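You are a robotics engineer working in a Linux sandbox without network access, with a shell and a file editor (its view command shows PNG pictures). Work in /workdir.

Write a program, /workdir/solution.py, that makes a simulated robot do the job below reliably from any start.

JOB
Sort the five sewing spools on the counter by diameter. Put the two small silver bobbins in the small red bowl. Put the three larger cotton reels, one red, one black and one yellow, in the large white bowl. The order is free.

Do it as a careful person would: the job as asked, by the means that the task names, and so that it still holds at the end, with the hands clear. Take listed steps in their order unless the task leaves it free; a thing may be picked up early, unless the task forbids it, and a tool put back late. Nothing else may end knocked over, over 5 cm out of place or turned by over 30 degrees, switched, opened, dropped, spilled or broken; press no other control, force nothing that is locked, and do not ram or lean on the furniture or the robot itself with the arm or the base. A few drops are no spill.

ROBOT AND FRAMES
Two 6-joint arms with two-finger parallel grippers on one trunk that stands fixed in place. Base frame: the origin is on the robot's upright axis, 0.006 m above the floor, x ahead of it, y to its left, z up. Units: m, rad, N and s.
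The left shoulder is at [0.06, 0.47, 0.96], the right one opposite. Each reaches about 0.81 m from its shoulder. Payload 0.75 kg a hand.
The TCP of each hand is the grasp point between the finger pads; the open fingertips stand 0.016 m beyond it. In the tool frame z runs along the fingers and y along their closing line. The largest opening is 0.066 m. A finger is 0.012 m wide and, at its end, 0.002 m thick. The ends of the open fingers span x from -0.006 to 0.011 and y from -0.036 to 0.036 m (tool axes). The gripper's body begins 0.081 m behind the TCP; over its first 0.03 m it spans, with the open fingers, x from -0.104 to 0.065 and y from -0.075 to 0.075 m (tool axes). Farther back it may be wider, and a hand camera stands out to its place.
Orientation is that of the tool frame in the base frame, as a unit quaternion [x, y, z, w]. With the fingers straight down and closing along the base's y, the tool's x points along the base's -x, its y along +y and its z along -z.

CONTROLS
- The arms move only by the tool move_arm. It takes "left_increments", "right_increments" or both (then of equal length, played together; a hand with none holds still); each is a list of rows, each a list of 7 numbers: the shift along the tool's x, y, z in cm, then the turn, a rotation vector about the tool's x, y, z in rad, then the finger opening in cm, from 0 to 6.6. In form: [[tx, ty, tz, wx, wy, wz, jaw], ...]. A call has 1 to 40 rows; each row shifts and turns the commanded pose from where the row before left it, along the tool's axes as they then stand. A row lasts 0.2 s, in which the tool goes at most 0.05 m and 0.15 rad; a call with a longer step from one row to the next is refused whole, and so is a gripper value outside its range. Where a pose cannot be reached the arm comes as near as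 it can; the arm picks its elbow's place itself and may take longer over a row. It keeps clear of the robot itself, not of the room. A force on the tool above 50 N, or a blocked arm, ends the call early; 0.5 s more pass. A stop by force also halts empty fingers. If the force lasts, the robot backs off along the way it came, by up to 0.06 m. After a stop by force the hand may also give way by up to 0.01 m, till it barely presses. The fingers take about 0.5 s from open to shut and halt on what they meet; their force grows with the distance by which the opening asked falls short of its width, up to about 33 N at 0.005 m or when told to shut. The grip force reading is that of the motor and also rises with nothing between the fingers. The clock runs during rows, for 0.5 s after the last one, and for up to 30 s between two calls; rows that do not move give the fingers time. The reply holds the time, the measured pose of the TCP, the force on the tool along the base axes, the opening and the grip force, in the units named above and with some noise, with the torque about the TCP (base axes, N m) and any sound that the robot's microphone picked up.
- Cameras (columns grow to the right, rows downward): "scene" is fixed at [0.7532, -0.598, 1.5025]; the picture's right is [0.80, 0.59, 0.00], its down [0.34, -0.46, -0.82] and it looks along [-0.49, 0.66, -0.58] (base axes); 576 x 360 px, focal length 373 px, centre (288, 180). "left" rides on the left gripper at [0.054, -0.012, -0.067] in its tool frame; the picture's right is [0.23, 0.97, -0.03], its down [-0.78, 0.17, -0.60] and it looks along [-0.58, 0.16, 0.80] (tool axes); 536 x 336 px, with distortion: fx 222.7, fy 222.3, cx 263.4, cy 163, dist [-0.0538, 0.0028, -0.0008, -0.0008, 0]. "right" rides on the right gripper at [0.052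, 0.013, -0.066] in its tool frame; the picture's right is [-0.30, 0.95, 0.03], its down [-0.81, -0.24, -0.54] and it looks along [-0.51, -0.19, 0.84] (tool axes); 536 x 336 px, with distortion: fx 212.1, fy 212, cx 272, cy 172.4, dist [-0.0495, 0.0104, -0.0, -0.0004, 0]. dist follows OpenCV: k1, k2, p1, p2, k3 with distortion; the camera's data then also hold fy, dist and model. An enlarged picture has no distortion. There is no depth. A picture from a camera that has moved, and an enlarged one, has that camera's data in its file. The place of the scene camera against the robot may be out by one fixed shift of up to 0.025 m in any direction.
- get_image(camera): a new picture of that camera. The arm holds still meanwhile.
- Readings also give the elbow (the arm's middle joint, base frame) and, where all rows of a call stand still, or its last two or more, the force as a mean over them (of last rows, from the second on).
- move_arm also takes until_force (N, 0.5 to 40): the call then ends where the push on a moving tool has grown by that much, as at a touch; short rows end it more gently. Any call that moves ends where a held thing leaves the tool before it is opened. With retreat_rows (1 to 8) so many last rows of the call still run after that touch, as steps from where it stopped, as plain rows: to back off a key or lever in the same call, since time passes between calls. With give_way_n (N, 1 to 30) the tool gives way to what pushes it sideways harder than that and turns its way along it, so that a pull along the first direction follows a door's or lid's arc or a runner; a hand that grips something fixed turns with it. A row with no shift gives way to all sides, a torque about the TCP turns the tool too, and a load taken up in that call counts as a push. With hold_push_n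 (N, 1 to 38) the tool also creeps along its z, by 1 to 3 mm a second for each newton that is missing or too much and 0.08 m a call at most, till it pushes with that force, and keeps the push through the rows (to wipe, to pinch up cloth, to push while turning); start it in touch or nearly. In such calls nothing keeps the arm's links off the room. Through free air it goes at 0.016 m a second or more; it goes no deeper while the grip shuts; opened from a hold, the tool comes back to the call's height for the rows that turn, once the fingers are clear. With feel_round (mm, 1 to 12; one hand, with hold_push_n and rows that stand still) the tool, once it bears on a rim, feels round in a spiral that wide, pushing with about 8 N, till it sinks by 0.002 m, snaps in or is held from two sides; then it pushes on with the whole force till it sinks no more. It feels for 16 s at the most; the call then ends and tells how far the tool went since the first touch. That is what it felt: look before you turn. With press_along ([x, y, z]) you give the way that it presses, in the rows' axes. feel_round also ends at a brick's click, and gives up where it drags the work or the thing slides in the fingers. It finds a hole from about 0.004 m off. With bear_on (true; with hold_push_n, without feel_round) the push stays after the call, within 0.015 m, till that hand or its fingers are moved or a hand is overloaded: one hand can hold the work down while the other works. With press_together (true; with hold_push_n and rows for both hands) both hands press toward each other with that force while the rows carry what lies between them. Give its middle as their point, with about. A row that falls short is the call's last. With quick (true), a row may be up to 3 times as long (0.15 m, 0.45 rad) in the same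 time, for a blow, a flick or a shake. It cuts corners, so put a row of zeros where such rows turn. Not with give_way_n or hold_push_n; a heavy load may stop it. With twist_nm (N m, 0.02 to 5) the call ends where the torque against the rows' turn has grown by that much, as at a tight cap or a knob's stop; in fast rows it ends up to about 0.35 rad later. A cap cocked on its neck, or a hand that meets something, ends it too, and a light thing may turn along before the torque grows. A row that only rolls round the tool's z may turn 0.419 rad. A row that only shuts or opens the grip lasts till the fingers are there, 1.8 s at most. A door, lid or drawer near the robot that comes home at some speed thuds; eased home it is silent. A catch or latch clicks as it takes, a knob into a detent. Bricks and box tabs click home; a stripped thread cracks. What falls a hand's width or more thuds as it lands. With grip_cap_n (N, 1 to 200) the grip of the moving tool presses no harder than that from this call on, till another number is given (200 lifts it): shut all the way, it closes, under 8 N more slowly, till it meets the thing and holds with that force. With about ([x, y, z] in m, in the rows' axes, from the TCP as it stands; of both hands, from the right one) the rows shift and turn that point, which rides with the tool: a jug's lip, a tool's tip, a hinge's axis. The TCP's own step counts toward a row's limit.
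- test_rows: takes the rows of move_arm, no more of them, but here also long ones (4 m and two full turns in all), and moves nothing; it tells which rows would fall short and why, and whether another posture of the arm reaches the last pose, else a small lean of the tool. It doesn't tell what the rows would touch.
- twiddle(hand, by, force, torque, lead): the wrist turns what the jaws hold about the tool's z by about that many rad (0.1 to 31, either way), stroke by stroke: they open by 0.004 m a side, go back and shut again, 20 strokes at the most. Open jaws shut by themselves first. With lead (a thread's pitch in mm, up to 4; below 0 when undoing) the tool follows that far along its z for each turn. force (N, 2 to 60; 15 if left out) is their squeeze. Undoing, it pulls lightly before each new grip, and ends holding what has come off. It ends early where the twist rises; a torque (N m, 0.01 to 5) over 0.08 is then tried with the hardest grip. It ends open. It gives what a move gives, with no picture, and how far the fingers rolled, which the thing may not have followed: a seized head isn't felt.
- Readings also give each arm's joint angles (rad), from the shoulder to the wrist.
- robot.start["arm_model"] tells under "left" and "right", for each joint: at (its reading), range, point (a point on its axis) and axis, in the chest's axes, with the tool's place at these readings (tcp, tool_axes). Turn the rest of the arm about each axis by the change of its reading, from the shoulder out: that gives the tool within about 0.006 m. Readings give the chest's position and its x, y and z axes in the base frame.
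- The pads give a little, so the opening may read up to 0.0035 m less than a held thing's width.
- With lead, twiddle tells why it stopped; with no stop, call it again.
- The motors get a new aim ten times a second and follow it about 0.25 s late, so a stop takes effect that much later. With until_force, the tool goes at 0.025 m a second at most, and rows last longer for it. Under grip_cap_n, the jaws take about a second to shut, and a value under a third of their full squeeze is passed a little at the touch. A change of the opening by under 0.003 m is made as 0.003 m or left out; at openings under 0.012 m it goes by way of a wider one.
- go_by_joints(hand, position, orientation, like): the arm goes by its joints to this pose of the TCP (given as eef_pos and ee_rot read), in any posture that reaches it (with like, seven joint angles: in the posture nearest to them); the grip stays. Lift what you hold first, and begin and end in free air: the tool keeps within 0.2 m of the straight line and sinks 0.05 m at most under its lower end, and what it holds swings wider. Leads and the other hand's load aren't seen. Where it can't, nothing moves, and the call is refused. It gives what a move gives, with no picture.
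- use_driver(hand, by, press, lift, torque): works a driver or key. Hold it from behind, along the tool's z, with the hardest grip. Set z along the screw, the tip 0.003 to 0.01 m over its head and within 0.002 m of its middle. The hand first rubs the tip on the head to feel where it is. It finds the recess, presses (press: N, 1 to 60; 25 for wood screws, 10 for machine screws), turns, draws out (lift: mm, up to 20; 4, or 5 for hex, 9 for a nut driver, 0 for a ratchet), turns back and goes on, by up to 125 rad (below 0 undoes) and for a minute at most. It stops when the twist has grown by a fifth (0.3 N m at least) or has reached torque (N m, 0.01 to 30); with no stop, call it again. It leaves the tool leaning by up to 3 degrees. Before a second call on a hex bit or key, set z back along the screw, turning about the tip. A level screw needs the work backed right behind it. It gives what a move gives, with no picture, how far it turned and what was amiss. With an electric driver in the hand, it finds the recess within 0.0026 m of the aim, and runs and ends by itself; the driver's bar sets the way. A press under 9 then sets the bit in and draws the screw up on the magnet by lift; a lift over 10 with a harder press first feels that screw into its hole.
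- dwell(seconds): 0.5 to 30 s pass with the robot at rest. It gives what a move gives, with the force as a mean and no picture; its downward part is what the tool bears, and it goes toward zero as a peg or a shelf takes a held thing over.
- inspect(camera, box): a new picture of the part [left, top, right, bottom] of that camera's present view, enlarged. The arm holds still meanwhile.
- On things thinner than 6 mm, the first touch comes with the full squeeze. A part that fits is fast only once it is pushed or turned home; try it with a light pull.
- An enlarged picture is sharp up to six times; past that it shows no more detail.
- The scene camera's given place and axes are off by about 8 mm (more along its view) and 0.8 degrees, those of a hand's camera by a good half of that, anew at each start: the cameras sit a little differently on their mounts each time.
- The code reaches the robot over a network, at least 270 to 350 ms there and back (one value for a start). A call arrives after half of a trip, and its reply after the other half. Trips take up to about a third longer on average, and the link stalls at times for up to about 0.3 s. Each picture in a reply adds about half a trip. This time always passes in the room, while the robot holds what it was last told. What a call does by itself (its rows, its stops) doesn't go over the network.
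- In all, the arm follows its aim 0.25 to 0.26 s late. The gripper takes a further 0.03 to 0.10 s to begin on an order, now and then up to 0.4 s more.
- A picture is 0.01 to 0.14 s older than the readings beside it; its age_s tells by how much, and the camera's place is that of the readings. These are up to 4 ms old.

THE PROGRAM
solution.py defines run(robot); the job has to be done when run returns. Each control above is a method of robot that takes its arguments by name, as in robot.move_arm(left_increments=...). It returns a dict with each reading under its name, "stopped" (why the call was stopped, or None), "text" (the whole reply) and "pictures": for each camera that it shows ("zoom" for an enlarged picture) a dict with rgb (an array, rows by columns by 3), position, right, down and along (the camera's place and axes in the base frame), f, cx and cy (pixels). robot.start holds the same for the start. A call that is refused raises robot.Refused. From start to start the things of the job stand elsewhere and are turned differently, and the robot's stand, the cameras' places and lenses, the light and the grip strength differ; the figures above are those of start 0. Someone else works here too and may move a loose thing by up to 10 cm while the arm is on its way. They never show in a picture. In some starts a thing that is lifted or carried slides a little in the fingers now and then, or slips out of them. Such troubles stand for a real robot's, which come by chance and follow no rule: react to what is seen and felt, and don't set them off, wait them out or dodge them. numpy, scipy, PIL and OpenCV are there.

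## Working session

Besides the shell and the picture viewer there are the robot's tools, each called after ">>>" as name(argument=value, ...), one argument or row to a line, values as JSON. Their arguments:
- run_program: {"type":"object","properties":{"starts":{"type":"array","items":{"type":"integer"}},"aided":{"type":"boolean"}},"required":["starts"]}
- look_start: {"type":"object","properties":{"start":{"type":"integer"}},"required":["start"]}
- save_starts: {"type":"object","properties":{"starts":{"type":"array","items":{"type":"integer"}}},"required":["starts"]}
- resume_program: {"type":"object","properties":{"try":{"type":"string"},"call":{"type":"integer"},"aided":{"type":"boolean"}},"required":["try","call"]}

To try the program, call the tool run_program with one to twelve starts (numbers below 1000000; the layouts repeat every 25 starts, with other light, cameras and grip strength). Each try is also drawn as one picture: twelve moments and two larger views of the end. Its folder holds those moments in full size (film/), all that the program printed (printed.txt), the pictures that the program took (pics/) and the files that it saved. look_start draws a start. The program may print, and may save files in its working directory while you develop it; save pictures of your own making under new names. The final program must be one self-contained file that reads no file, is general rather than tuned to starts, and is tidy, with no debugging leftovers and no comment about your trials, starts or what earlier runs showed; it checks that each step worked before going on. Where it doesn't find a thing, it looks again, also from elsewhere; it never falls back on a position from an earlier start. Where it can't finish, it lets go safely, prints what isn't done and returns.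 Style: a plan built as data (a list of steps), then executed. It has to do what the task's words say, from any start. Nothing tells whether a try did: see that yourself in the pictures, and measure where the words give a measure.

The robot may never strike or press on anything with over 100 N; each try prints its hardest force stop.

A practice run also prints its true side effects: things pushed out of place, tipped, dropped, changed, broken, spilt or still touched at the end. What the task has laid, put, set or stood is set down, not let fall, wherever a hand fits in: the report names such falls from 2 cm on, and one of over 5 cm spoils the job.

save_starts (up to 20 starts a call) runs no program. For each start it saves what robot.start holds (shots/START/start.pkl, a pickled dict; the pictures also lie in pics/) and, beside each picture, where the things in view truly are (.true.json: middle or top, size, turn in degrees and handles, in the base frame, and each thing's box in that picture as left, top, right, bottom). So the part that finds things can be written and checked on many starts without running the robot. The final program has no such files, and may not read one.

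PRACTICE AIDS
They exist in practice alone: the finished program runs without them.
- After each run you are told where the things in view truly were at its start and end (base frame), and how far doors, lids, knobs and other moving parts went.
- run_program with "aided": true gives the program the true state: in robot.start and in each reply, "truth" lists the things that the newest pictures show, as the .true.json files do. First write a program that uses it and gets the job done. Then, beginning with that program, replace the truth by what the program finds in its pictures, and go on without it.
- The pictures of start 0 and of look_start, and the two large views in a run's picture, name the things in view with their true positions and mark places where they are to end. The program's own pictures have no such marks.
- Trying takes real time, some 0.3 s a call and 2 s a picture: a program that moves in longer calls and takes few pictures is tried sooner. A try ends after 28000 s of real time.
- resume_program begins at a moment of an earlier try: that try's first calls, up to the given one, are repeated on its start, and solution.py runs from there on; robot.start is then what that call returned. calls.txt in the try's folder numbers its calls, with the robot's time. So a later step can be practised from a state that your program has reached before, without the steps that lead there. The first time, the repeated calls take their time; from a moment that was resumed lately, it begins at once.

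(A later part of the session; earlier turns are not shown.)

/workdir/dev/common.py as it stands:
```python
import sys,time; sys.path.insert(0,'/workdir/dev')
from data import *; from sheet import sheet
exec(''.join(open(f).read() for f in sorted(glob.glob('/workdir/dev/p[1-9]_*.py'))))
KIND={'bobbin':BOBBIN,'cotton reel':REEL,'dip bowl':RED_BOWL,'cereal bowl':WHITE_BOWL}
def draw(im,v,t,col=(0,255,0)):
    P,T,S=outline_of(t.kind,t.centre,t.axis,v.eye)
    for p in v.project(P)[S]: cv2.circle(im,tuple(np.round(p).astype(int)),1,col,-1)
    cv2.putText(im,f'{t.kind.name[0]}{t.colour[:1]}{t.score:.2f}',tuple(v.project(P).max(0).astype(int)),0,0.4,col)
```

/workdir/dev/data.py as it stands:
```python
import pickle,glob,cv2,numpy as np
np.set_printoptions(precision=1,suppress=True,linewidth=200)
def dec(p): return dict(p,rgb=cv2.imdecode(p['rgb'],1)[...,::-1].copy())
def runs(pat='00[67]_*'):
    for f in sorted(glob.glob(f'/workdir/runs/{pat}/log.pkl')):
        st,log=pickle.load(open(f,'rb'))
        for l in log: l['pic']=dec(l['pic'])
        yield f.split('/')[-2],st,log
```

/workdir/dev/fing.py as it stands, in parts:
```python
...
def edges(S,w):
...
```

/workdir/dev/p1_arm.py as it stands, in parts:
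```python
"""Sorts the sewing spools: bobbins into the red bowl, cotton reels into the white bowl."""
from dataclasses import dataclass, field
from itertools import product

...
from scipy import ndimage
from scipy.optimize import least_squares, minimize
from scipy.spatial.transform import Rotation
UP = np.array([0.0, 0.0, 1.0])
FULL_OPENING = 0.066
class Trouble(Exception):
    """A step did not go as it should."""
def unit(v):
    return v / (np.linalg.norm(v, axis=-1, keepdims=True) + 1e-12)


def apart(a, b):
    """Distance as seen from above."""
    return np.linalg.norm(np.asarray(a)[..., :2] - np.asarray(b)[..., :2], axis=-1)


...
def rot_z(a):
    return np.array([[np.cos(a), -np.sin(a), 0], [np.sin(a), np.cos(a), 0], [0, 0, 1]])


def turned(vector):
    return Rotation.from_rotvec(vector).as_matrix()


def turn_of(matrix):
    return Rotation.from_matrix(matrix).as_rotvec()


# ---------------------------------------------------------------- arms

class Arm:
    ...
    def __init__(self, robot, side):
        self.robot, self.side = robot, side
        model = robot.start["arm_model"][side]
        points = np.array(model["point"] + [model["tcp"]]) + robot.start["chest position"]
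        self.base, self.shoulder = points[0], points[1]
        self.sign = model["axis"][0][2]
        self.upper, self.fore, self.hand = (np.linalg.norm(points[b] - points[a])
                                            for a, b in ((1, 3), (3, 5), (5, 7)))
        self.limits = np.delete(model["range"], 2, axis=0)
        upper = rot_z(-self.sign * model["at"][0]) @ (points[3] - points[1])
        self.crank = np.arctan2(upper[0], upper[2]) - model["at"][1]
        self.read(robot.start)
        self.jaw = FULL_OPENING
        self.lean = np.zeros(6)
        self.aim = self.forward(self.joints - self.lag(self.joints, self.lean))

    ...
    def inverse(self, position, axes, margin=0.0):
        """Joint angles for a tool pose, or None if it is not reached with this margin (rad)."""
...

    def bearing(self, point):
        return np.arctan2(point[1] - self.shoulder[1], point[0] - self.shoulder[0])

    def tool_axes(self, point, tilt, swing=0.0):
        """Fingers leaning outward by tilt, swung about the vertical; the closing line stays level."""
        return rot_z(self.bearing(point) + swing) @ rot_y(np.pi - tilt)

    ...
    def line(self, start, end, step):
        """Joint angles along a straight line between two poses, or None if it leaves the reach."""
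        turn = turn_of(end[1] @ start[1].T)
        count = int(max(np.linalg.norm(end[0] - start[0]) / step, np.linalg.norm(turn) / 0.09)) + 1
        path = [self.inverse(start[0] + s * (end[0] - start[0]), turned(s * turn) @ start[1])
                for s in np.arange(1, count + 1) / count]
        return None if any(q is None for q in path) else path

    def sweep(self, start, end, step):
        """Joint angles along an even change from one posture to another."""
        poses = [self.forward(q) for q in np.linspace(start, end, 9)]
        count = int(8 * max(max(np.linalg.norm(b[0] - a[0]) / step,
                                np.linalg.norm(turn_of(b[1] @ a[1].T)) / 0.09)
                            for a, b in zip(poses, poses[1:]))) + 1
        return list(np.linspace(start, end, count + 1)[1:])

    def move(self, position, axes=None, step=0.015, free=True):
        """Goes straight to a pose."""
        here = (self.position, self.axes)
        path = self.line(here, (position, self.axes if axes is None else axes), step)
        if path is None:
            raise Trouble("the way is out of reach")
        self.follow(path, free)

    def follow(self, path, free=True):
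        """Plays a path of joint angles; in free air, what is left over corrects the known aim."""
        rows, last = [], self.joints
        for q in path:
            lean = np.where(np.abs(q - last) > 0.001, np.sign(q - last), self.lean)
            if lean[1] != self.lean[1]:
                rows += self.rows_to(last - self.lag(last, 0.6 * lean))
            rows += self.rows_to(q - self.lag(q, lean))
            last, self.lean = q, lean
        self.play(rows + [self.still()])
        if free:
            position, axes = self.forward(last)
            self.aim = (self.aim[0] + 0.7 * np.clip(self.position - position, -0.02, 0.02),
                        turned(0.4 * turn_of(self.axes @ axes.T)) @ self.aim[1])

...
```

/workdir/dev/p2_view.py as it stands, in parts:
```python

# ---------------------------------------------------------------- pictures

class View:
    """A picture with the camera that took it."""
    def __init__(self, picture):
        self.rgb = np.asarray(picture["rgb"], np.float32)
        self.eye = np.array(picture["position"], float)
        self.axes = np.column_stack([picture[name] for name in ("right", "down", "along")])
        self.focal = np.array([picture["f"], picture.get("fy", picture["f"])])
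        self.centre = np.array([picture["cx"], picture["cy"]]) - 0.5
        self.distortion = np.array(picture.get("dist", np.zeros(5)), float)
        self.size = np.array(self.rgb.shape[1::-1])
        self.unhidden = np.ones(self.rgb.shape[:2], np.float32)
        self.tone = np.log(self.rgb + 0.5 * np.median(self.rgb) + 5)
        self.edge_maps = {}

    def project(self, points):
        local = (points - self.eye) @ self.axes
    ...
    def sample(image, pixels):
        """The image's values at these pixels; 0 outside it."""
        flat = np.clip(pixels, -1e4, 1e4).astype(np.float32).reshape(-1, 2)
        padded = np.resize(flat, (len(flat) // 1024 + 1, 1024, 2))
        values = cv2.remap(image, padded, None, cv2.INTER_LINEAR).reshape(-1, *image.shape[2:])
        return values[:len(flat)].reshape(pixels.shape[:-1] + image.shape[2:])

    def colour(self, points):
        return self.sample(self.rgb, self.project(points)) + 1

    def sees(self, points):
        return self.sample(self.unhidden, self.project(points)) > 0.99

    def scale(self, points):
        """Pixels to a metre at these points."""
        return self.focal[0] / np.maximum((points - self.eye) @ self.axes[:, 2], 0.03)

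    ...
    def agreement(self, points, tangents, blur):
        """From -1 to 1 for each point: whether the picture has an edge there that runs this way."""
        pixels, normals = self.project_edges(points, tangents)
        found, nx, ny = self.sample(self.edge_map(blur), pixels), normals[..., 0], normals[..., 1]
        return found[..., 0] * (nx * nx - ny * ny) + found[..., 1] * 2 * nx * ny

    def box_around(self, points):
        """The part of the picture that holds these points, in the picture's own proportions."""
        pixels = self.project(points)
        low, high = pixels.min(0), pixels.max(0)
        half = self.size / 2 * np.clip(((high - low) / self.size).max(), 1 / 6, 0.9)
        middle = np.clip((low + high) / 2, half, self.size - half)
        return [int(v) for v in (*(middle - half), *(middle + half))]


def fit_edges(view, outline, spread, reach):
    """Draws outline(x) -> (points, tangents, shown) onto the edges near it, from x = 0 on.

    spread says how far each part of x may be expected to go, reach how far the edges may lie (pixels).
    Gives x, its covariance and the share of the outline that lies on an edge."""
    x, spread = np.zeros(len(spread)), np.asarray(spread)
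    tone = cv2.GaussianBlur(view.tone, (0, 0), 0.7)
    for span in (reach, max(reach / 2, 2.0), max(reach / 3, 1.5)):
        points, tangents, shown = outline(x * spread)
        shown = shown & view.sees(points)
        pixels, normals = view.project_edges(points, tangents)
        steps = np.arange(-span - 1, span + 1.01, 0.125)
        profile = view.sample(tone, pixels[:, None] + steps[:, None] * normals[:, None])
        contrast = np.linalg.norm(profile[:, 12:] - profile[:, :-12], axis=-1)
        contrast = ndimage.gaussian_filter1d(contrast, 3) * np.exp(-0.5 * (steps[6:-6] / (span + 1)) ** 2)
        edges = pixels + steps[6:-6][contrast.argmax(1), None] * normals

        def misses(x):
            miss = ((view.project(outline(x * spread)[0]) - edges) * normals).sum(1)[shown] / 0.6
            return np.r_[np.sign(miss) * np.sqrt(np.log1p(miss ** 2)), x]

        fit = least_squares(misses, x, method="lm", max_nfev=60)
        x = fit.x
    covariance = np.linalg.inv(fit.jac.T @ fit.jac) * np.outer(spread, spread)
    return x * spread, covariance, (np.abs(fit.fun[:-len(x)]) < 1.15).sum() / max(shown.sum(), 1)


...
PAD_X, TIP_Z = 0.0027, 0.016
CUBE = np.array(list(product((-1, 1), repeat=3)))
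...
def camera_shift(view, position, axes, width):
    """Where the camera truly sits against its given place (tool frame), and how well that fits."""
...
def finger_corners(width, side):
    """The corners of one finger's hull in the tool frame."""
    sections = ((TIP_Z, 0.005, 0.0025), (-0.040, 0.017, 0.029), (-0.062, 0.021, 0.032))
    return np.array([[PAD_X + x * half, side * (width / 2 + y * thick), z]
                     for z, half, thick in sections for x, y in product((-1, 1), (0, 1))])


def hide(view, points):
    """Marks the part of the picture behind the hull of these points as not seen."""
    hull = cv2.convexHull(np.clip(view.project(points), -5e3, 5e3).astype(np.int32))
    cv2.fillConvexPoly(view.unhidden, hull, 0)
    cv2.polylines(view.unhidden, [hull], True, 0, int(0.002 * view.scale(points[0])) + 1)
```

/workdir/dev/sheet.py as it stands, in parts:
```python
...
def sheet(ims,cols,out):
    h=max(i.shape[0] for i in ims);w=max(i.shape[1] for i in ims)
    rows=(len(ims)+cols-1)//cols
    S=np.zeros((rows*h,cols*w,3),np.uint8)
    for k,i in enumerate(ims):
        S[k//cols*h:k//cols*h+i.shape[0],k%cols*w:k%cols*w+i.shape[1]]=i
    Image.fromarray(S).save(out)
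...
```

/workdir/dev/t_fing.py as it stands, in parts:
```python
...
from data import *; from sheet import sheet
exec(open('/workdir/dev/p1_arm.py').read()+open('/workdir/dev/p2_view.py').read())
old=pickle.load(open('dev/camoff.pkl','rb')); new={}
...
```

```bash
cd /workdir; cat > dev/p3_find.py <<'E'


# ---------------------------------------------------------------- finding things

@dataclass(frozen=True)
class Kind:
    name: str
    radius: float
    height: float
    count: int
    inside: tuple = ()  # a bowl's inner (radius, height), from its middle out


BOBBIN = Kind("bobbin", 0.01025, 0.0117, 2)
REEL = Kind("cotton reel", 0.0147, 0.048, 3)
RED_BOWL = Kind("red bowl", 0.042, 0.041, 1,
                ((0, 0.005), (0.017, 0.006), (0.026, 0.012), (0.033, 0.023), (0.038, 0.041)))
WHITE_BOWL = Kind("white bowl", 0.0715, 0.059, 1,
                  ((0, 0.007), (0.031, 0.008), (0.045, 0.016), (0.058, 0.030), (0.068, 0.059)))
BOWL_FOR = {REEL: WHITE_BOWL, BOBBIN: RED_BOWL}
THREAD_RADIUS = 0.0133
LINING_RADIUS = 0.0383  # where the red bowl's pale inside meets its red rim
WHITE_BOWL_WALL = np.array([(0.0715, 0.057), (0.068, 0.043), (0.062, 0.028), (0.052, 0.014), (0.036, 0.002)])
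LYING = [rot_z(a)[:, 0] for a in np.radians(np.arange(0, 180, 10))]


@dataclass(eq=False)
class Thing:
    kind: Kind
    centre: np.ndarray
    axis: np.ndarray
    score: float = 0.0
    colour: str = ""
    doubt: np.ndarray = None  # deviations of the fit: across, across and along the sight, then three turns
    ray: np.ndarray = None  # from the scene camera, as long as no hand's camera has seen it

    @property
    def upright(self):
        return abs(self.axis[2]) > 0.7

    @property
    def half_height(self):
        return self.kind.height / 2 if self.upright else self.kind.radius

    def hull(self, margin=0.0):
        """Points round both ends and the middle."""
        solid = Solid(self.centre, self.axis, self.centre + [0.3, 0.5, 0.8])
        heights = np.repeat([-1, 0, 1], 12) * (self.kind.height / 2 + margin)
        return solid.at(self.kind.radius + margin, heights, np.arange(36) * 30)[0]

    def __str__(self):
        return f"{self.colour} {self.kind.name}".strip()


class Solid:
    """Points of round things at one or many centres; angle 0 and the upper end both face the camera."""

    def __init__(self, centres, axis, eye):
        self.centres = centres[..., None, :]
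        sight = eye - self.centres
        self.axis = axis * np.where(sight @ axis[:, None] < 0, -1, 1) if abs(axis[2]) < 0.7 else axis
        self.rise = (sight * self.axis).sum(-1)
        across = sight - self.rise[..., None] * self.axis + 1e-7
        self.run = np.linalg.norm(across, axis=-1)
        self.front = unit(across)
        self.side = np.cross(self.axis, self.front)

    def at(self, radius, height, degrees):
        """Points, and the ring's tangents there; heights count from the middle."""
        angle, radius, height = (np.asarray(a, float)[..., None] for a in (np.radians(degrees), radius, height))
        spoke = np.cos(angle) * self.front + np.sin(angle) * self.side
        tangent = np.cos(angle) * self.side - np.sin(angle) * self.front
        return self.centres + radius * spoke + height * self.axis, tangent

    def reach(self, radius, height, degrees, level):
        """How far from the axis a point seems to lie, seen against the plane at this level."""
        share = (level - height) / np.maximum(self.rise - height, 1e-3)
        return radius * (1 - share) + share * self.run * np.cos(np.radians(degrees))


def outline_of(kind, centres, axis, eye):
    """Points and tangents of the edges that a thing shows, and which of them are in sight."""
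    solid, top, parts = Solid(centres, axis, eye), kind.height / 2, []
    ring = np.arange(0, 360, 7.5 if kind.inside else 15)
    if kind is RED_BOWL:
        parts.append((*solid.at(LINING_RADIUS, top - 0.001, ring), True))
    elif kind is WHITE_BOWL:
        radii, heights = (WHITE_BOWL_WALL - [0, top]).T
        outermost = np.argmax([solid.reach(r, h, ring, top) for r, h in zip(radii, heights)], 0)
        parts.append((*solid.at(radii[outermost], heights[outermost], ring), True))
    else:
        flange = 0.002 if kind is REEL else 0.0006
        parts.append((*solid.at(kind.radius, top - flange * (np.cos(np.radians(ring)) > 0), ring), True))
        arc = np.linspace(-60, 60, 7) if abs(axis[2]) > 0.7 else np.linspace(-75, 75, 11)
        parts.append((*solid.at(kind.radius, -top, arc),
                      solid.reach(kind.radius, -top, arc, top) > kind.radius + 0.002))
    if kind is REEL:
        heights = np.tile(np.linspace(-0.8, 0.5, 6) * top, 2)
        angles = np.degrees(np.arccos(np.minimum(THREAD_RADIUS / solid.run, 1))) * np.repeat([-1, 1], 6)
        points = solid.at(THREAD_RADIUS, heights, angles)[0]
        parts.append((points, 0 * points + solid.axis, solid.reach(0, heights, 0, top) > 0.008))
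    points, tangents = (np.concatenate([part[i] for part in parts], -2) for i in (0, 1))
    return points, tangents, np.concatenate([np.broadcast_to(s, p.shape[:-1]) for p, _, s in parts], -1)


def ramp(value, low, high):
    return np.clip((value - low) / (high - low), 0, 1)


def hues(colours):
    """From 0 to 1, how red, yellow and black these colours are; 1, 1, 1 is the counter's colour."""
    r, g, b = np.moveaxis(np.log(colours), -1, 0)
    return {"black": ramp(colours.max(-1), 1.3, 0.6) * ramp(np.ptp([r, g, b], axis=0), 0.45, 0.3),
            "red": ramp(r - g, 0.15, 0.35) * ramp((g - b) / (np.abs(r - g) + 0.05), 0.9, 0.55),
            "yellow": ramp(g - b, 0.2, 0.4) * ramp((r - g) / (np.abs(g - b) + 0.05), 0.6, 0.45)}


def likeness(view, kind, centres, axis):
    """From 0 to 1, how well the colours about these centres suit the kind; and a reel's thread colours."""
    solid, top, ring = Solid(centres, axis, view.eye), kind.height / 2, np.arange(0, 360, 45)
    upright, steep = abs(axis[2]) > 0.7, ((solid.rise - top) / solid.run)[..., 0]

    def shade(radius, height, degrees=ring):
        return view.colour(solid.at(radius, height, degrees)[0]) / view.grey

    def mean_seen(values, radius, height):
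        seen = view.sees(solid.at(radius, height, ring)[0])
        return (values * seen).sum(-1) / np.maximum(seen.sum(-1), 1)

    face = np.log(shade(0.62 * kind.radius, top))
    light, tint = (mean_seen(a, 0.62 * kind.radius, top) for a in (face.mean(-1), np.ptp(face, axis=-1)))
    plain = ramp(tint, 0.85, 0.6) if kind.inside else ramp(tint, 0.6, 0.4)
    if kind is WHITE_BOWL:
        inner, outer = (np.log(shade(share * kind.radius, top)).mean(-1) for share in (0.88, 1.25))
        return plain * ramp(mean_seen(ramp(inner - outer, 0, 0.15), 1.25 * kind.radius, top), 0.2, 0.5), None
    if kind is RED_BOWL:
        rim = np.max([hues(shade(r, top - 0.001))["red"] for r in (0.038, 0.040, 0.042)], 0)
        return plain * ramp(mean_seen(rim - hues(np.exp(face))["red"] / 2, 0.04, top), 0.1, 0.4), None
    hub = np.log(shade([0] + [0.001] * 4, top, [0, 0, 90, 180, 270])).mean(-1).min(-1) - light
    even = ramp(mean_seen(np.abs(face.mean(-1) - light[..., None]), 0.62 * kind.radius, top), 0.15, 0.06)
    if kind is BOBBIN:
        around = centres[..., None, :] + 0.026 * np.array([rot_z(a)[:, 0] for a in np.radians(ring)])
        seen = view.sees(around)
        bare = (view.sample(view.calm, view.project(around)) * seen).sum(-1) / np.maximum(seen.sum(-1), 1)
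        top_face = even * ramp(hub, -0.22, -0.1) * ramp(light, -1, -0.7) * ramp(steep, 0.3, 0.4)
        return plain * ramp(bare, 0.1, 0.35) * (top_face if upright else 1), None
    body = shade(THREAD_RADIUS, np.repeat([-0.6, -0.2, 0.2], 3) * top, [-35, 0, 35] * 3)
    threads = {name: value.mean(-1) for name, value in hues(body).items()}
    thread = ramp(np.max(list(threads.values()), 0), 0.1, 0.4)
    if upright:
        return plain * even * ramp(hub, -0.08, -0.22) * ramp(light, -0.15, 0.1) * ramp(steep, 0.15, 0.25), threads
    ends = [np.max([shade(kind.radius, end * (top - inset), [-30, 0, 30]).min(-1).mean(-1)
                    for inset in (-0.001, 0.001, 0.003)], 0) for end in (-1, 1)]
    return thread * ramp(np.min(ends, 0) / body.min(-1).mean(-1), 1.1, 1.35), threads


def support(view, kind, centres, axis, blur):
    """How much of the outline the picture bears out; what is out of sight counts a little against it."""
    points, tangents, shown = outline_of(kind, centres, axis, view.eye)
    seen, unseen_weight = shown & view.sees(points), 0.12 if kind.inside else 0.4
    return ((view.agreement(points, tangents, blur) * seen).sum(-1)
            / (seen.sum(-1) + unseen_weight * (shown & ~seen).sum(-1)))


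def refine(view, kind, centre, axis, tip=0.07):
    """Fits a thing's outline to the picture; its known size gives its distance."""
    sight = centre - view.eye
    sideways = unit(np.cross(sight, view.axes[:, 1]))
    frame = np.column_stack([sideways, unit(np.cross(sight, sideways)), unit(sight)])

    def pose(x):
        return centre + frame @ x[:3], turned(x[3:]) @ axis

    size = kind.radius * view.scale(centre)
    spread = [kind.radius / 3] * 2 + [min(0.06 * np.linalg.norm(sight), 0.015), tip, tip, 0.2]
    x, doubt, _ = fit_edges(view, lambda x: outline_of(kind, *pose(x), view.eye), spread,
                            max(2.0, (0.08 if kind.inside else 0.16) * size))
    looks, threads = likeness(view, kind, *pose(x))
    score = support(view, kind, *pose(x), max(0.5, 0.02 * size)) * looks
    return Thing(kind, *pose(x), float(score), max(threads, key=threads.get) if threads else "", doubt)


def find(view, kind, middle, extent, axes=(UP,), least=0.6):
    """The things of a kind that rest within extent of middle and at about its level. Best first."""
    grid = disc(middle, extent, kind.radius / (12 if kind.inside else 6))
    grid = grid[(view.sees(grid) | bool(kind.inside)) & (view.scale(grid) * kind.radius > 5)]
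    grid = grid[np.abs(view.project(grid) / view.size - 0.5).max(1) < 0.8]
    if len(axes) > 1:
        grid = grid[view.sample(view.bare, view.project(grid + kind.radius * UP)) < 0.5]
    if len(grid) == 0:
        return []
    blur = float(np.clip(0.07 * kind.radius * np.median(view.scale(grid)), 0.5, 4))
    guesses = []
    for axis in axes:
        centres = grid + UP * Thing(kind, middle, axis).half_height
        looks = likeness(view, kind, centres, axis)[0]
        centres, looks = centres[looks > 0.3], looks[looks > 0.3]
        if len(centres):
            scores = support(view, kind, centres, axis, blur) * (0.5 + looks / 2)
            guesses += [(scores[i], centres[i], axis) for i in np.flatnonzero(scores > 0.25)]
    tried, found = [], []
    for _, centre, axis in sorted(guesses, key=lambda guess: -guess[0]):
        if len(tried) < 4 + 2 * kind.count and all(apart(centre, other) > 0.5 * kind.radius for other in tried):
            tried.append(centre)
            found.append(refine(view, kind, centre, axis))
    return distinct([thing for thing in found if thing.score >= least
                     and abs(thing.centre[2] - thing.half_height - middle[2]) < 0.03 + 2 * thing.doubt[2]])


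def distinct(things):
    """The best of those that stand in each other's place."""
    kept = []
    for thing in sorted(things, key=lambda thing: -thing.score):
        if all(apart(thing.centre, other.centre) > 1.4 * thing.kind.radius for other in kept):
            kept.append(thing)
    return kept


def find_spools(view, middle, extent, lying=(), least=0.6):
    """The reels and bobbins in a picture; the kinds named in lying are sought on their sides too."""
    view, spools = copy(view), []
    view.unhidden = view.unhidden.copy()
    for kind in (REEL, BOBBIN):
        found = find(view, kind, middle, extent, least=max(least, 0.62) if kind is REEL else least)
        if kind in lying:
            fallen = find(view, kind, middle, extent, LYING, least)
            found = distinct(found + [thing for thing in fallen if all(
                other.score < 0.7 or apart(thing.centre, other.centre) > 2 * kind.radius for other in found)])
        for thing in found:
            view.hide(thing.hull())
        spools += found
    return spools
E
python3 - <<'E'
s=open('/workdir/dev/p2_view.py').read()
a=s.index('\n\ndef hide(view'); s=s[:a]
s=s.replace('''    def box_around(self, points):''','''    def hide(self, points):
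        """Marks the part of the picture behind the hull of these points as not seen."""
        hull = cv2.convexHull(np.clip(self.project(points), -5e3, 5e3).astype(np.int32))
        cv2.fillConvexPoly(self.unhidden, hull, 0)
        cv2.polylines(self.unhidden, [hull], True, 0, int(0.002 * self.scale(points[0])) + 1)

    def find_counter(self, middle):
        """Takes the commonest colour about this place as the counter's, and marks where it lies bare."""
        grid = disc(middle, 0.2, 0.006)
        pixels = self.project(grid)[self.sees(grid)]
        if len(pixels) < 20:
            pixels = np.argwhere(self.unhidden[::8, ::8])[:, ::-1] * 8.0
        smooth = np.log(cv2.GaussianBlur(self.rgb, (0, 0), 1.2) + 1)
        colours = self.sample(smooth, pixels)
        near = np.linalg.norm(colours[::len(colours) // 150 + 1, None] - colours, axis=-1) < 0.25
        self.grey = np.exp(np.median(colours[near[near.sum(1).argmax()]], 0))
        smooth -= np.log(self.grey)
        light = smooth.mean(2)
        slope = np.hypot(*np.gradient(light))
        calm = ((np.ptp(smooth, axis=2) < 0.2) & (np.abs(light + 0.1) < 0.6) & (self.unhidden > 0)
                & (slope < 0.008 + 4 * np.percentile(self.sample(slope, pixels), 35)))
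        self.calm = calm.astype(np.float32)
        opened = cv2.morphologyEx(self.calm, cv2.MORPH_OPEN, brush(min(0.009 * self.scale(middle), 20)))
        labels = ndimage.label(opened)[0]
        votes = np.bincount(labels[tuple(pixels.astype(int).T[::-1])], minlength=labels.max() + 1)
        votes[0] = 0
        self.bare = (votes > 0.25 * votes.max())[labels].astype(np.float32)
        return self

    def box_around(self, points):''')
s=s.replace("        self.edge_maps = {}\n","        self.edge_maps = {}\n        self.grey = self.calm = self.bare = None\n")
s=s.replace('''    covariance = np.linalg.inv(fit.jac.T @ fit.jac) * np.outer(spread, spread)
    return x * spread, covariance,''','''    doubt = np.sqrt(np.diag(np.linalg.inv(fit.jac.T @ fit.jac))) * spread
    return x * spread, doubt,''').replace('its covariance','its deviations')
open('/workdir/dev/p2_view.py','w').write(s)
s=open('/workdir/dev/p1_arm.py').read()
s=s.replace('from dataclasses import dataclass, field\n','from copy import copy\nfrom dataclasses import dataclass, replace\n').replace('least_squares, minimize','least_squares')
s=s.replace('''# ---------------------------------------------------------------- arms''','''def disc(middle, radius, step):
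    """A level grid of points round middle."""
    steps = np.arange(-radius, radius, step)
    grid = np.stack(np.meshgrid(steps, steps, [0.0]), -1).reshape(-1, 3)
    return middle + grid[np.linalg.norm(grid, axis=1) < radius]


def brush(radius):
    return cv2.getStructuringElement(cv2.MORPH_ELLIPSE, (2 * round(radius) + 1,) * 2)


# ---------------------------------------------------------------- arms''')
s=s.replace('''        self.lean = np.zeros(6)
        self.aim =''','''        self.skew = np.eye(3)  # the true tool axes in those that are read
        self.lean = np.zeros(6)
        self.aim =''')
s=s.replace('''    def bearing(self, point):''','''    @property
    def pose(self):
        return self.position, self.axes @ self.skew

    def posture(self, position, axes, margin=0.0):
        """As inverse, for true tool axes."""
        return self.inverse(position, axes @ self.skew.T, margin)

    def bearing(self, point):''')
s=s.replace("path = [self.inverse(start[0]","path = [self.posture(start[0]")
a=s.index('    def move(self'); b=s.index('    def follow(')
s=s[:a]+'''    def move(self, position, axes, step=0.025, free=True):
        """Goes to a pose: straight where the joints can follow that, else by the joints."""
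        end = self.posture(position, axes)
        if end is None:
            raise Trouble(f"the {self.side} arm does not reach there")
        path = self.line(self.pose, (position, axes), step)
        if path is None or np.abs(np.diff([self.joints] + path, axis=0)).max() > 0.3:
            path = self.sweep(self.joints, end, step)
        self.follow(path, free)

    def settle(self, position, axes, within=0.002):
        """Goes slowly to a pose near the work, and takes up what it falls short by."""
        self.move(position, axes, 0.008, free=False)
        miss = position - self.position
        if np.linalg.norm(miss) > within:
            self.move(position + np.clip(miss, -0.003, 0.003), axes, 0.008, free=False)

'''+s[b:]
open('/workdir/dev/p1_arm.py','w').write(s)
E
cat > dev/p4_hand.py <<'E'


# ---------------------------------------------------------------- hands

class Hand(Arm):
    """An arm with its camera and with what it holds."""

    def __init__(self, robot, side):
        super().__init__(robot, side)
        self.shift = np.zeros(3)
        self.sightings = []
        self.held = None  # a Thing in the tool frame
        self.held_width = 0.0
        self.parked = False
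        self.first_view = View(robot.start["pictures"][side])
        self.mount = (self.axes.T @ (self.first_view.eye - self.position), self.axes.T @ self.first_view.axes)
        self.calibrate(self.first_view)

    def calibrate(self, view):
        if self.width > FULL_OPENING - 0.002:
            shift, share = camera_shift(view, self.position, self.axes, self.width)
            if share > 0.85:
                self.shift = shift

    def mounted(self, view):
        """The view, with its camera where it truly is now."""
        position, axes = self.pose
        view.eye, view.axes = position + axes @ (self.mount[0] + self.shift), axes @ self.mount[1]
        return view

    def look(self, middle, around=None):
        """A picture of the counter about middle: the whole view, or enlarged to the points in around."""
        if around is None:
            view = View(self.robot.get_image(camera=self.side)["pictures"][self.side])
            self.calibrate(view)
        else:
            box = self.mounted(self.first_view).box_around(around)
            view = View(self.robot.inspect(camera=self.side, box=box)["pictures"]["zoom"])
        self.mounted(view)
        position, axes = self.pose
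        for part in [finger_corners(self.width, side) for side in (1, -1)] + self.load(0.002):
            view.hide(position + part @ axes.T)
        return view.find_counter(middle)

    def load(self, margin=0.0):
        return [self.held.hull(margin)] if self.held else []

    def learn(self, seen, known):
        """Fits the tool's skew to all sightings: things stand upright, at one level, and stay in their places.

        Puts seen right by it and gives the counter's level."""
        position, axes = self.pose
        local = replace(seen, centre=axes.T @ (seen.centre - position), axis=axes.T @ seen.axis)
        self.sightings = self.sightings[-11:] + [(known, position, self.axes, local, seen.upright, seen.half_height)]

        def misses(x):
            result, earlier = [x[:3] / 0.045], {}
            for thing, place, read, sighted, upright, half_height in self.sightings:
                true = read @ turned(x[:3])
                centre, slack = place + true @ sighted.centre, 2 if sighted.kind.inside else 1
                doubt = slack * (0.0015 + sighted.doubt[2])
                result.append([(centre[2] - half_height - x[3]) / doubt])
                if upright:
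                    result.append((true @ sighted.axis)[:2] / (slack * (0.01 + 1.5 * sighted.doubt[3:5])))
                if thing in earlier:
                    result.append((centre - earlier[thing])[:2] / doubt)
                earlier[thing] = centre
            return np.concatenate(result)

        x = np.r_[turn_of(self.skew), seen.centre[2] - seen.half_height]
        x = least_squares(misses, x, loss="cauchy", f_scale=2.5, x_scale=[0.02, 0.02, 0.02, 0.003]).x
        self.skew = turned(x[:3])
        seen.centre, seen.axis = position + self.pose[1] @ local.centre, self.pose[1] @ local.axis
        return x[3]

    def viewpoint(self, point, distance, swing=0.0):
        """The most upright pose that has this point in the open part of the picture, or None."""
        for tilt in np.radians(np.arange(0, 56, 5)):
            axes = self.tool_axes(point, tilt, swing)
            position = point - axes @ [-0.1 * distance - 0.012, 0, distance + 0.08 * tilt]
            if self.posture(position, axes, 0.1) is not None:
                return position, axes
        return None

    def raised(self, position, axes, height):
        """The pose above this one at that height, drawn in toward the shoulder if it is out of reach."""
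        inward = -rot_z(self.bearing(position))[:, 0]
        for pull, tilt in product(np.arange(0, 0.12, 0.005), (0, 0.1, 0.2)):
            place = np.r_[position[:2], height] + pull * inward
            leaning = turned(tilt * np.cross(UP, inward)) @ axes
            if self.posture(place, leaning, 0.04) is not None:
                return place, leaning
        raise Trouble(f"the {self.side} arm cannot rise there")


def gripper_points(width):
    """Points on the underside of the fingers and of the gripper's body, in the tool frame."""
    points = []
    for side in (1, -1):
        tip, knuckle, root = finger_corners(width, side).reshape(3, 4, 3)
        for corners in [*np.linspace(tip, knuckle, 9), root]:
            points += [*corners, *(corners + corners[[1, 3, 0, 2]]) / 2]
    points += product((-0.03, 0, 0.03), np.linspace(-0.075, 0.075, 11), [-0.079])
    points += product((-0.03, 0, 0.03), (-0.1, -0.085, 0.085, 0.1), [-0.105])
    points += product((-0.1, -0.08, -0.055, 0.045, 0.062), (-0.02, 0, 0.02), [-0.079])
    return np.array(points + [(0.054, y, -0.064) for y in (-0.014, 0.014)])


# ---------------------------------------------------------------- room to move

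class Terrain:
    """Height maps over the counter: of the job's things by their shapes, of all else by the pictures."""
    CELL, COARSE, CELLS = 0.002, 4, 560
    MARGINS = ((0.0, 12.0), (0.004, 3.0), (0.008, 1.0), (0.014, 0.3))  # (room kept, cost of lacking it)

    def __init__(self, middle, things, views, without):
        self.level = middle[2]
        self.origin = middle[:2] - self.CELL * self.CELLS / 2
        steps = np.arange(self.CELLS) * self.CELL
        cells = np.stack(np.meshgrid(steps, steps, indexing="ij"), -1) + self.origin
        heights, taken = np.zeros((2, self.CELLS, self.CELLS), np.float32)
        for thing in things:
            shape = self.shape_of(thing, cells)
            taken = np.maximum(taken, shape)
            heights = heights if thing is without else np.maximum(heights, shape)
        self.known = [cv2.dilate(heights, brush(margin / self.CELL)) for margin, _ in self.MARGINS]
        taken = cv2.dilate(taken, brush(0.018 / self.CELL))[::self.COARSE, ::self.COARSE] > 0
        self.cells = cells[::self.COARSE, ::self.COARSE]
        self.bare, self.counter, self.clutter = self.carve(views, taken)

    def shape_of(self, thing, cells):
        if thing.kind.inside:
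            distance = apart(cells, thing.centre)
            inside = np.interp(distance, *np.transpose(thing.kind.inside))
            return (inside * (distance < thing.kind.radius)).astype(np.float32)
        hull = thing.hull()
        corners = np.round((hull[:, 1::-1] - self.origin[::-1]) / self.CELL).astype(np.int32)
        return cv2.fillConvexPoly(np.zeros(cells.shape[:2], np.float32), cv2.convexHull(corners),
                                  hull[:, 2].max() - self.level)

    def carve(self, views, taken):
        """A point is free if some picture shows bare counter behind it."""
        levels = np.arange(0, 0.11, 0.015)
        free = np.zeros((len(levels), *taken.shape), bool)
        for view, (i, height) in product(views, enumerate(levels)):
            points = np.dstack([self.cells, np.full(taken.shape, self.level + height)])
            free[i] |= view.sample(view.bare, view.project(points)) > 0.5
        counter = np.zeros(taken.shape, np.uint8)
        if free[0].any():
            cv2.fillConvexPoly(counter, cv2.convexHull(cv2.findNonZero(free[0].astype(np.uint8))), 1)
        feet = cv2.morphologyEx(counter * ~(free[0] | taken), cv2.MORPH_OPEN, brush(2))
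        tops = ((levels[:, None, None] + 0.008) * ~free).max(0) * cv2.dilate(feet, brush(4)) * ~taken
        return free[0], counter, tops.astype(np.float32)

    def under(self, heights, points):
        """The map's heights at these points."""
        index = np.round((points[..., :2] - self.origin) / (self.CELL * self.CELLS / len(heights)))
        index = np.clip(index, 0, len(heights) - 1).astype(int)
        return heights[index[..., 0], index[..., 1]]

    def depth(self, heights, points):
        """How far each point lies under the map; far above it where nothing stands."""
        under = self.under(heights, points)
        return np.where(under > 0, under + self.level - points[..., 2], -1.0)

    def cost(self, points):
        """How badly these points crowd what stands on the counter."""
        cost = sum(weight * np.sqrt(ramp(self.depth(heights, points).max() + margin / 2, 0, 0.025))
                   for heights, (margin, weight) in zip(self.known, self.MARGINS))
        return cost + 3 * np.sqrt(ramp(np.maximum(self.depth(self.clutter, points), 0).sum(), 0, 0.5))

    def lift_over(self, points):
        """How far these points must rise to pass over everything."""
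        clutter = cv2.dilate(self.clutter, brush(1))
        return max(self.depth(self.known[-1], points).max(), self.depth(clutter, points).max(),
                   self.level - points[..., 2].min())

    def clear_spots(self):
        """Places on the counter, with how far they are from anything else and from its edges."""
        step = self.CELL * self.COARSE
        clear = self.bare & (self.known[0][::self.COARSE, ::self.COARSE] == 0)
        room, inland = (ndimage.distance_transform_edt(mask) * step for mask in (clear, self.counter))
        return self.cells[clear], room[clear], inland[clear]


@dataclass
class Move:
    """A tool pose at the work, with the opening that the fingers have there."""
    position: np.ndarray
    axes: np.ndarray
    opening: float
    cost: float


def tilt_of(axes):
    return np.arccos(np.clip(-axes[2, 2], -1, 1))


def least_tilt(hand, point):
    """The least lean with which the hand reaches a point; large if it does not."""
    return next((tilt for tilt in np.radians(np.arange(0, 70, 2.5))
                 if hand.posture(point, hand.tool_axes(point, tilt), 0.1) is not None), np.pi)


def grasp_position(spool, axes, base):
    """Where the TCP goes to take a spool that rests at this height."""
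    tilt = tilt_of(axes)
    if spool.kind is REEL and spool.upright:
        touch, tip = 0.036, 0.024 + 0.004 * np.sin(tilt)
    else:
        touch, tip = max(spool.half_height, 0.009), (0.002 if spool.upright else 0.004) + 0.005 * np.sin(tilt)
    back = min((touch - tip) / np.cos(tilt), 0.014)
    return np.r_[spool.centre[:2], base + touch] - axes @ [PAD_X, 0, TIP_Z - back]


def plan_grasp(hand, spool, terrain, wanted_tilt, shunned=()):
    """The cheapest way for this hand to take the spool, or None; shunned are tool axes that did not work."""
    if spool.upright:
        swings = [(swing, 2 * spool.kind.radius) for swing in np.radians(np.arange(-100, 101, 10))]
    else:
        along = np.arctan2(spool.axis[1], spool.axis[0]) - hand.bearing(spool.centre)
        swings = [((along + i * np.pi / 2 + np.pi) % (2 * np.pi) - np.pi,
                   spool.kind.height if i % 2 else 2 * spool.kind.radius) for i in range(4)]
    steepest = 66 if spool.kind is REEL and spool.upright else 51
    moves = []
    for (swing, width), (play, squeeze_cost) in product(swings, ((0.024, 0), (0.014, 0.5))):
        opening = min(width + play, FULL_OPENING)
        points = gripper_points(opening)
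        for tilt in np.radians(np.arange(0, steepest, 5)):
            axes = hand.tool_axes(spool.centre, tilt, swing)
            position = grasp_position(spool, axes, spool.centre[2] - spool.half_height)
            if abs(swing) < 2.2 and hand.posture(position, axes, 0.05) is not None:
                placed = position + points @ axes.T
                cost = (terrain.cost(placed) + squeeze_cost + 0.3 * swing ** 2 + 2 * tilt ** 2
                        + 4 * max(wanted_tilt - tilt, 0) + (width > 0.04)
                        + 1.5 * (hand.posture(position + 0.03 * UP, axes, 0.12) is None)
                        + 10 * ramp(placed[points[:, 2] < -0.05, 2].min() - terrain.level, 0.008, -0.002))
                cost += sum(1.5 for other in shunned if np.linalg.norm(turn_of(other @ axes.T)) < 0.3)
                moves.append(Move(position, axes, opening, cost))
    return min(moves, key=lambda move: move.cost, default=None)


def plan_release(hand, spots, terrain, grasp_tilt):
    """The cheapest way to set the held spool down at one of the spots, (place, cost), or None."""
    opening = min(hand.held_width + 0.010, FULL_OPENING)
    points, hull, moves = gripper_points(opening), hand.held.hull(), []
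    lean_cost = 25 if hand.held.kind is REEL else 4
    for (spot, spot_cost), swing, lean in product(spots, np.radians(np.arange(-90, 91, 15)),
                                                  np.radians([0, -8, 8, -16, 16, -26, 26, -40, 40])):
        tilt = grasp_tilt + lean
        axes = hand.tool_axes(spot, tilt, swing)
        position = np.r_[spot[:2], terrain.level] - axes @ hand.held.centre
        load = position + hull @ axes.T
        ground = np.maximum(terrain.under(terrain.known[0], load), terrain.under(terrain.known[1], load) - 0.003)
        position[2] += (ground + terrain.level - load[:, 2]).max() + 0.001
        if tilt > -0.1 and hand.posture(position, axes, 0.08) is not None:
            drop = (position + hull @ axes.T)[:, 2].min() - terrain.level
            cost = (terrain.cost(position + points @ axes.T) + spot_cost + 0.3 * swing ** 2 + tilt ** 2
                    + lean_cost * lean ** 2 + 8000 * drop ** 2)
            moves.append(Move(position, axes, opening, cost))
    return min(moves, key=lambda move: move.cost, default=None)
E
cat > dev/t_all.py <<'E'
exec(open('/workdir/dev/common.py').read())
shift=pickle.load(open('dev/camshift.pkl','rb'))
from multiprocessing import Pool
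def mk(n,l,mid):
    v=View(l['pic'])
    if l['cam']!='scene':
        v.eye=v.eye+l['R']@shift[n,l['cam']]; [v.hide(l['p']+finger_corners(l['w'],sd)@l['R'].T) for sd in(1,-1)]
    return v.find_counter(mid)
def do(a):
    n,st,log=a; R=[]; FP=[]; M=np.mean([t['centre'] for t in st['truth'] if 'bowl' in t['name']],0)
    for i,l in enumerate(log):
        if l['tag']=='fingers': continue
        T=[t for t in l['truth'] if t['name'] in KIND]
        if not T: continue
        mid=M.copy() if l['tgt'] is None else np.array(l['tgt']['centre']); mid[2]=T[0]['foot_top_z'][0]; v=mk(n,l,mid)
        ext=0.42 if l['tgt'] is None else 0.17 if l['tag']=='high' else 0.12
        A=find_spools(v,mid,ext,least=0.3) if l['tag']!='scene' else []
        if l['tag'] in('scene','high'): A+=find(v,RED_BOWL,mid,ext,least=.3)+find(v,WHITE_BOWL,mid,ext,least=.3)
        for name,k in KIND.items():
            if (l['tag']=='scene' and not k.inside) or (k.inside and l['tag'] not in('scene','high')): continue
            F=[f for f in A if f.kind is k]; used=[]
            for t in T:
                c=np.array(t['centre'])
                if t['name']!=name: continue
                ok=[f for f in F if apart(f.centre,c)<0.06 and apart(f.centre,c)<=min(apart(f.centre,u['centre']) for u in T if u['name']==name)+0.02]; used+=ok[:1] if k is BOBBIN else ok
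                if apart(c,mid)<ext-0.03 and (v.sees(c+CUBE*[k.radius+.005,k.radius+.005,k.height/2]).all() or k.inside):
                    R.append((n,i,l['tag'],name,c,ok[0] if ok else None,l['tgt'] is not None and apart(l['tgt']['centre'],c)<0.001))
            FP+=[(n,i,l['tag'],name,f) for f in F if f not in used and f.score>0.3]
    return R,FP
if __name__=='__main__':
    RR=list(runs())
    with Pool(2) as p: out=p.map(do,RR)
    R=sum([o[0] for o in out],[]); FP=sum([o[1] for o in out],[])
    for tag in('scene','tile','high','highzoom','lowzoom'):
        for name in KIND:
            S=sorted(round(100*r[5].score) if r[5] else 0 for r in R if r[2]==tag and r[3]==name and (r[6] or tag in('scene','tile')))
            if S: print(tag,name,len(S),S[:7],'med',np.median(S),'FP',sorted([round(100*f[4].score) for f in FP if f[2]==tag and f[3]==name])[::-1][:6])
    I=[]
    for n,st,log in RR[:12:2]:
        M=np.mean([t['centre'] for t in st['truth'] if 'bowl' in t['name']],0); M[2]=.91
        for l in (log[0],[l for l in log if l['tag']=='high'][3]):
            mid=M if l['tgt'] is None else np.r_[l['tgt']['centre'][:2],.91]; v=mk(n,l,mid); im=l['pic']['rgb'].copy(); im[...,2]=im[...,2]*(1-.6*v.bare); I.append(cv2.resize(im,(400,250),interpolation=cv2.INTER_AREA))
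    sheet(I,4,'view/a.png')
E
time python3 dev/t_all.py
```

```text
scene dip bowl 12 [54, 80, 81, 85, 85, 87, 87] med 87.0 FP []
scene cereal bowl 12 [72, 86, 88, 89, 90, 91, 91] med 91.0 FP [54, 47, 43, 42, 40, 39]
tile bobbin 38 [0, 0, 48, 54, 56, 57, 58] med 75.5 FP [54, 53, 50, 50, 48, 48]
tile cotton reel 52 [0, 66, 71, 77, 81, 82, 83] med 89.0 FP []
high bobbin 23 [68, 69, 70, 71, 73, 75, 76] med 81.0 FP [62, 60, 57, 56, 56, 54]
high cotton reel 31 [81, 82, 83, 85, 85, 86, 87] med 90.0 FP []
high dip bowl 12 [94, 95, 95, 95, 95, 96, 96] med 96.0 FP [48, 48, 41]
high cereal bowl 11 [93, 93, 94, 95, 95, 95, 95] med 95.0 FP [56, 53, 52, 47, 46, 41]
highzoom bobbin 24 [79, 80, 81, 83, 87, 89, 89] med 92.0 FP [63, 47, 45, 45, 43, 42]
highzoom cotton reel 31 [84, 87, 89, 89, 90, 91, 91] med 94.0 FP []
lowzoom bobbin 24 [72, 72, 79, 81, 81, 82, 82] med 85.0 FP [33, 32, 32, 31]
lowzoom cotton reel 25 [90, 90, 91, 92, 92, 92, 93] med 94.0 FP []
real	2m18.090s
user	4m8.286s
sys	0m6.076s
```

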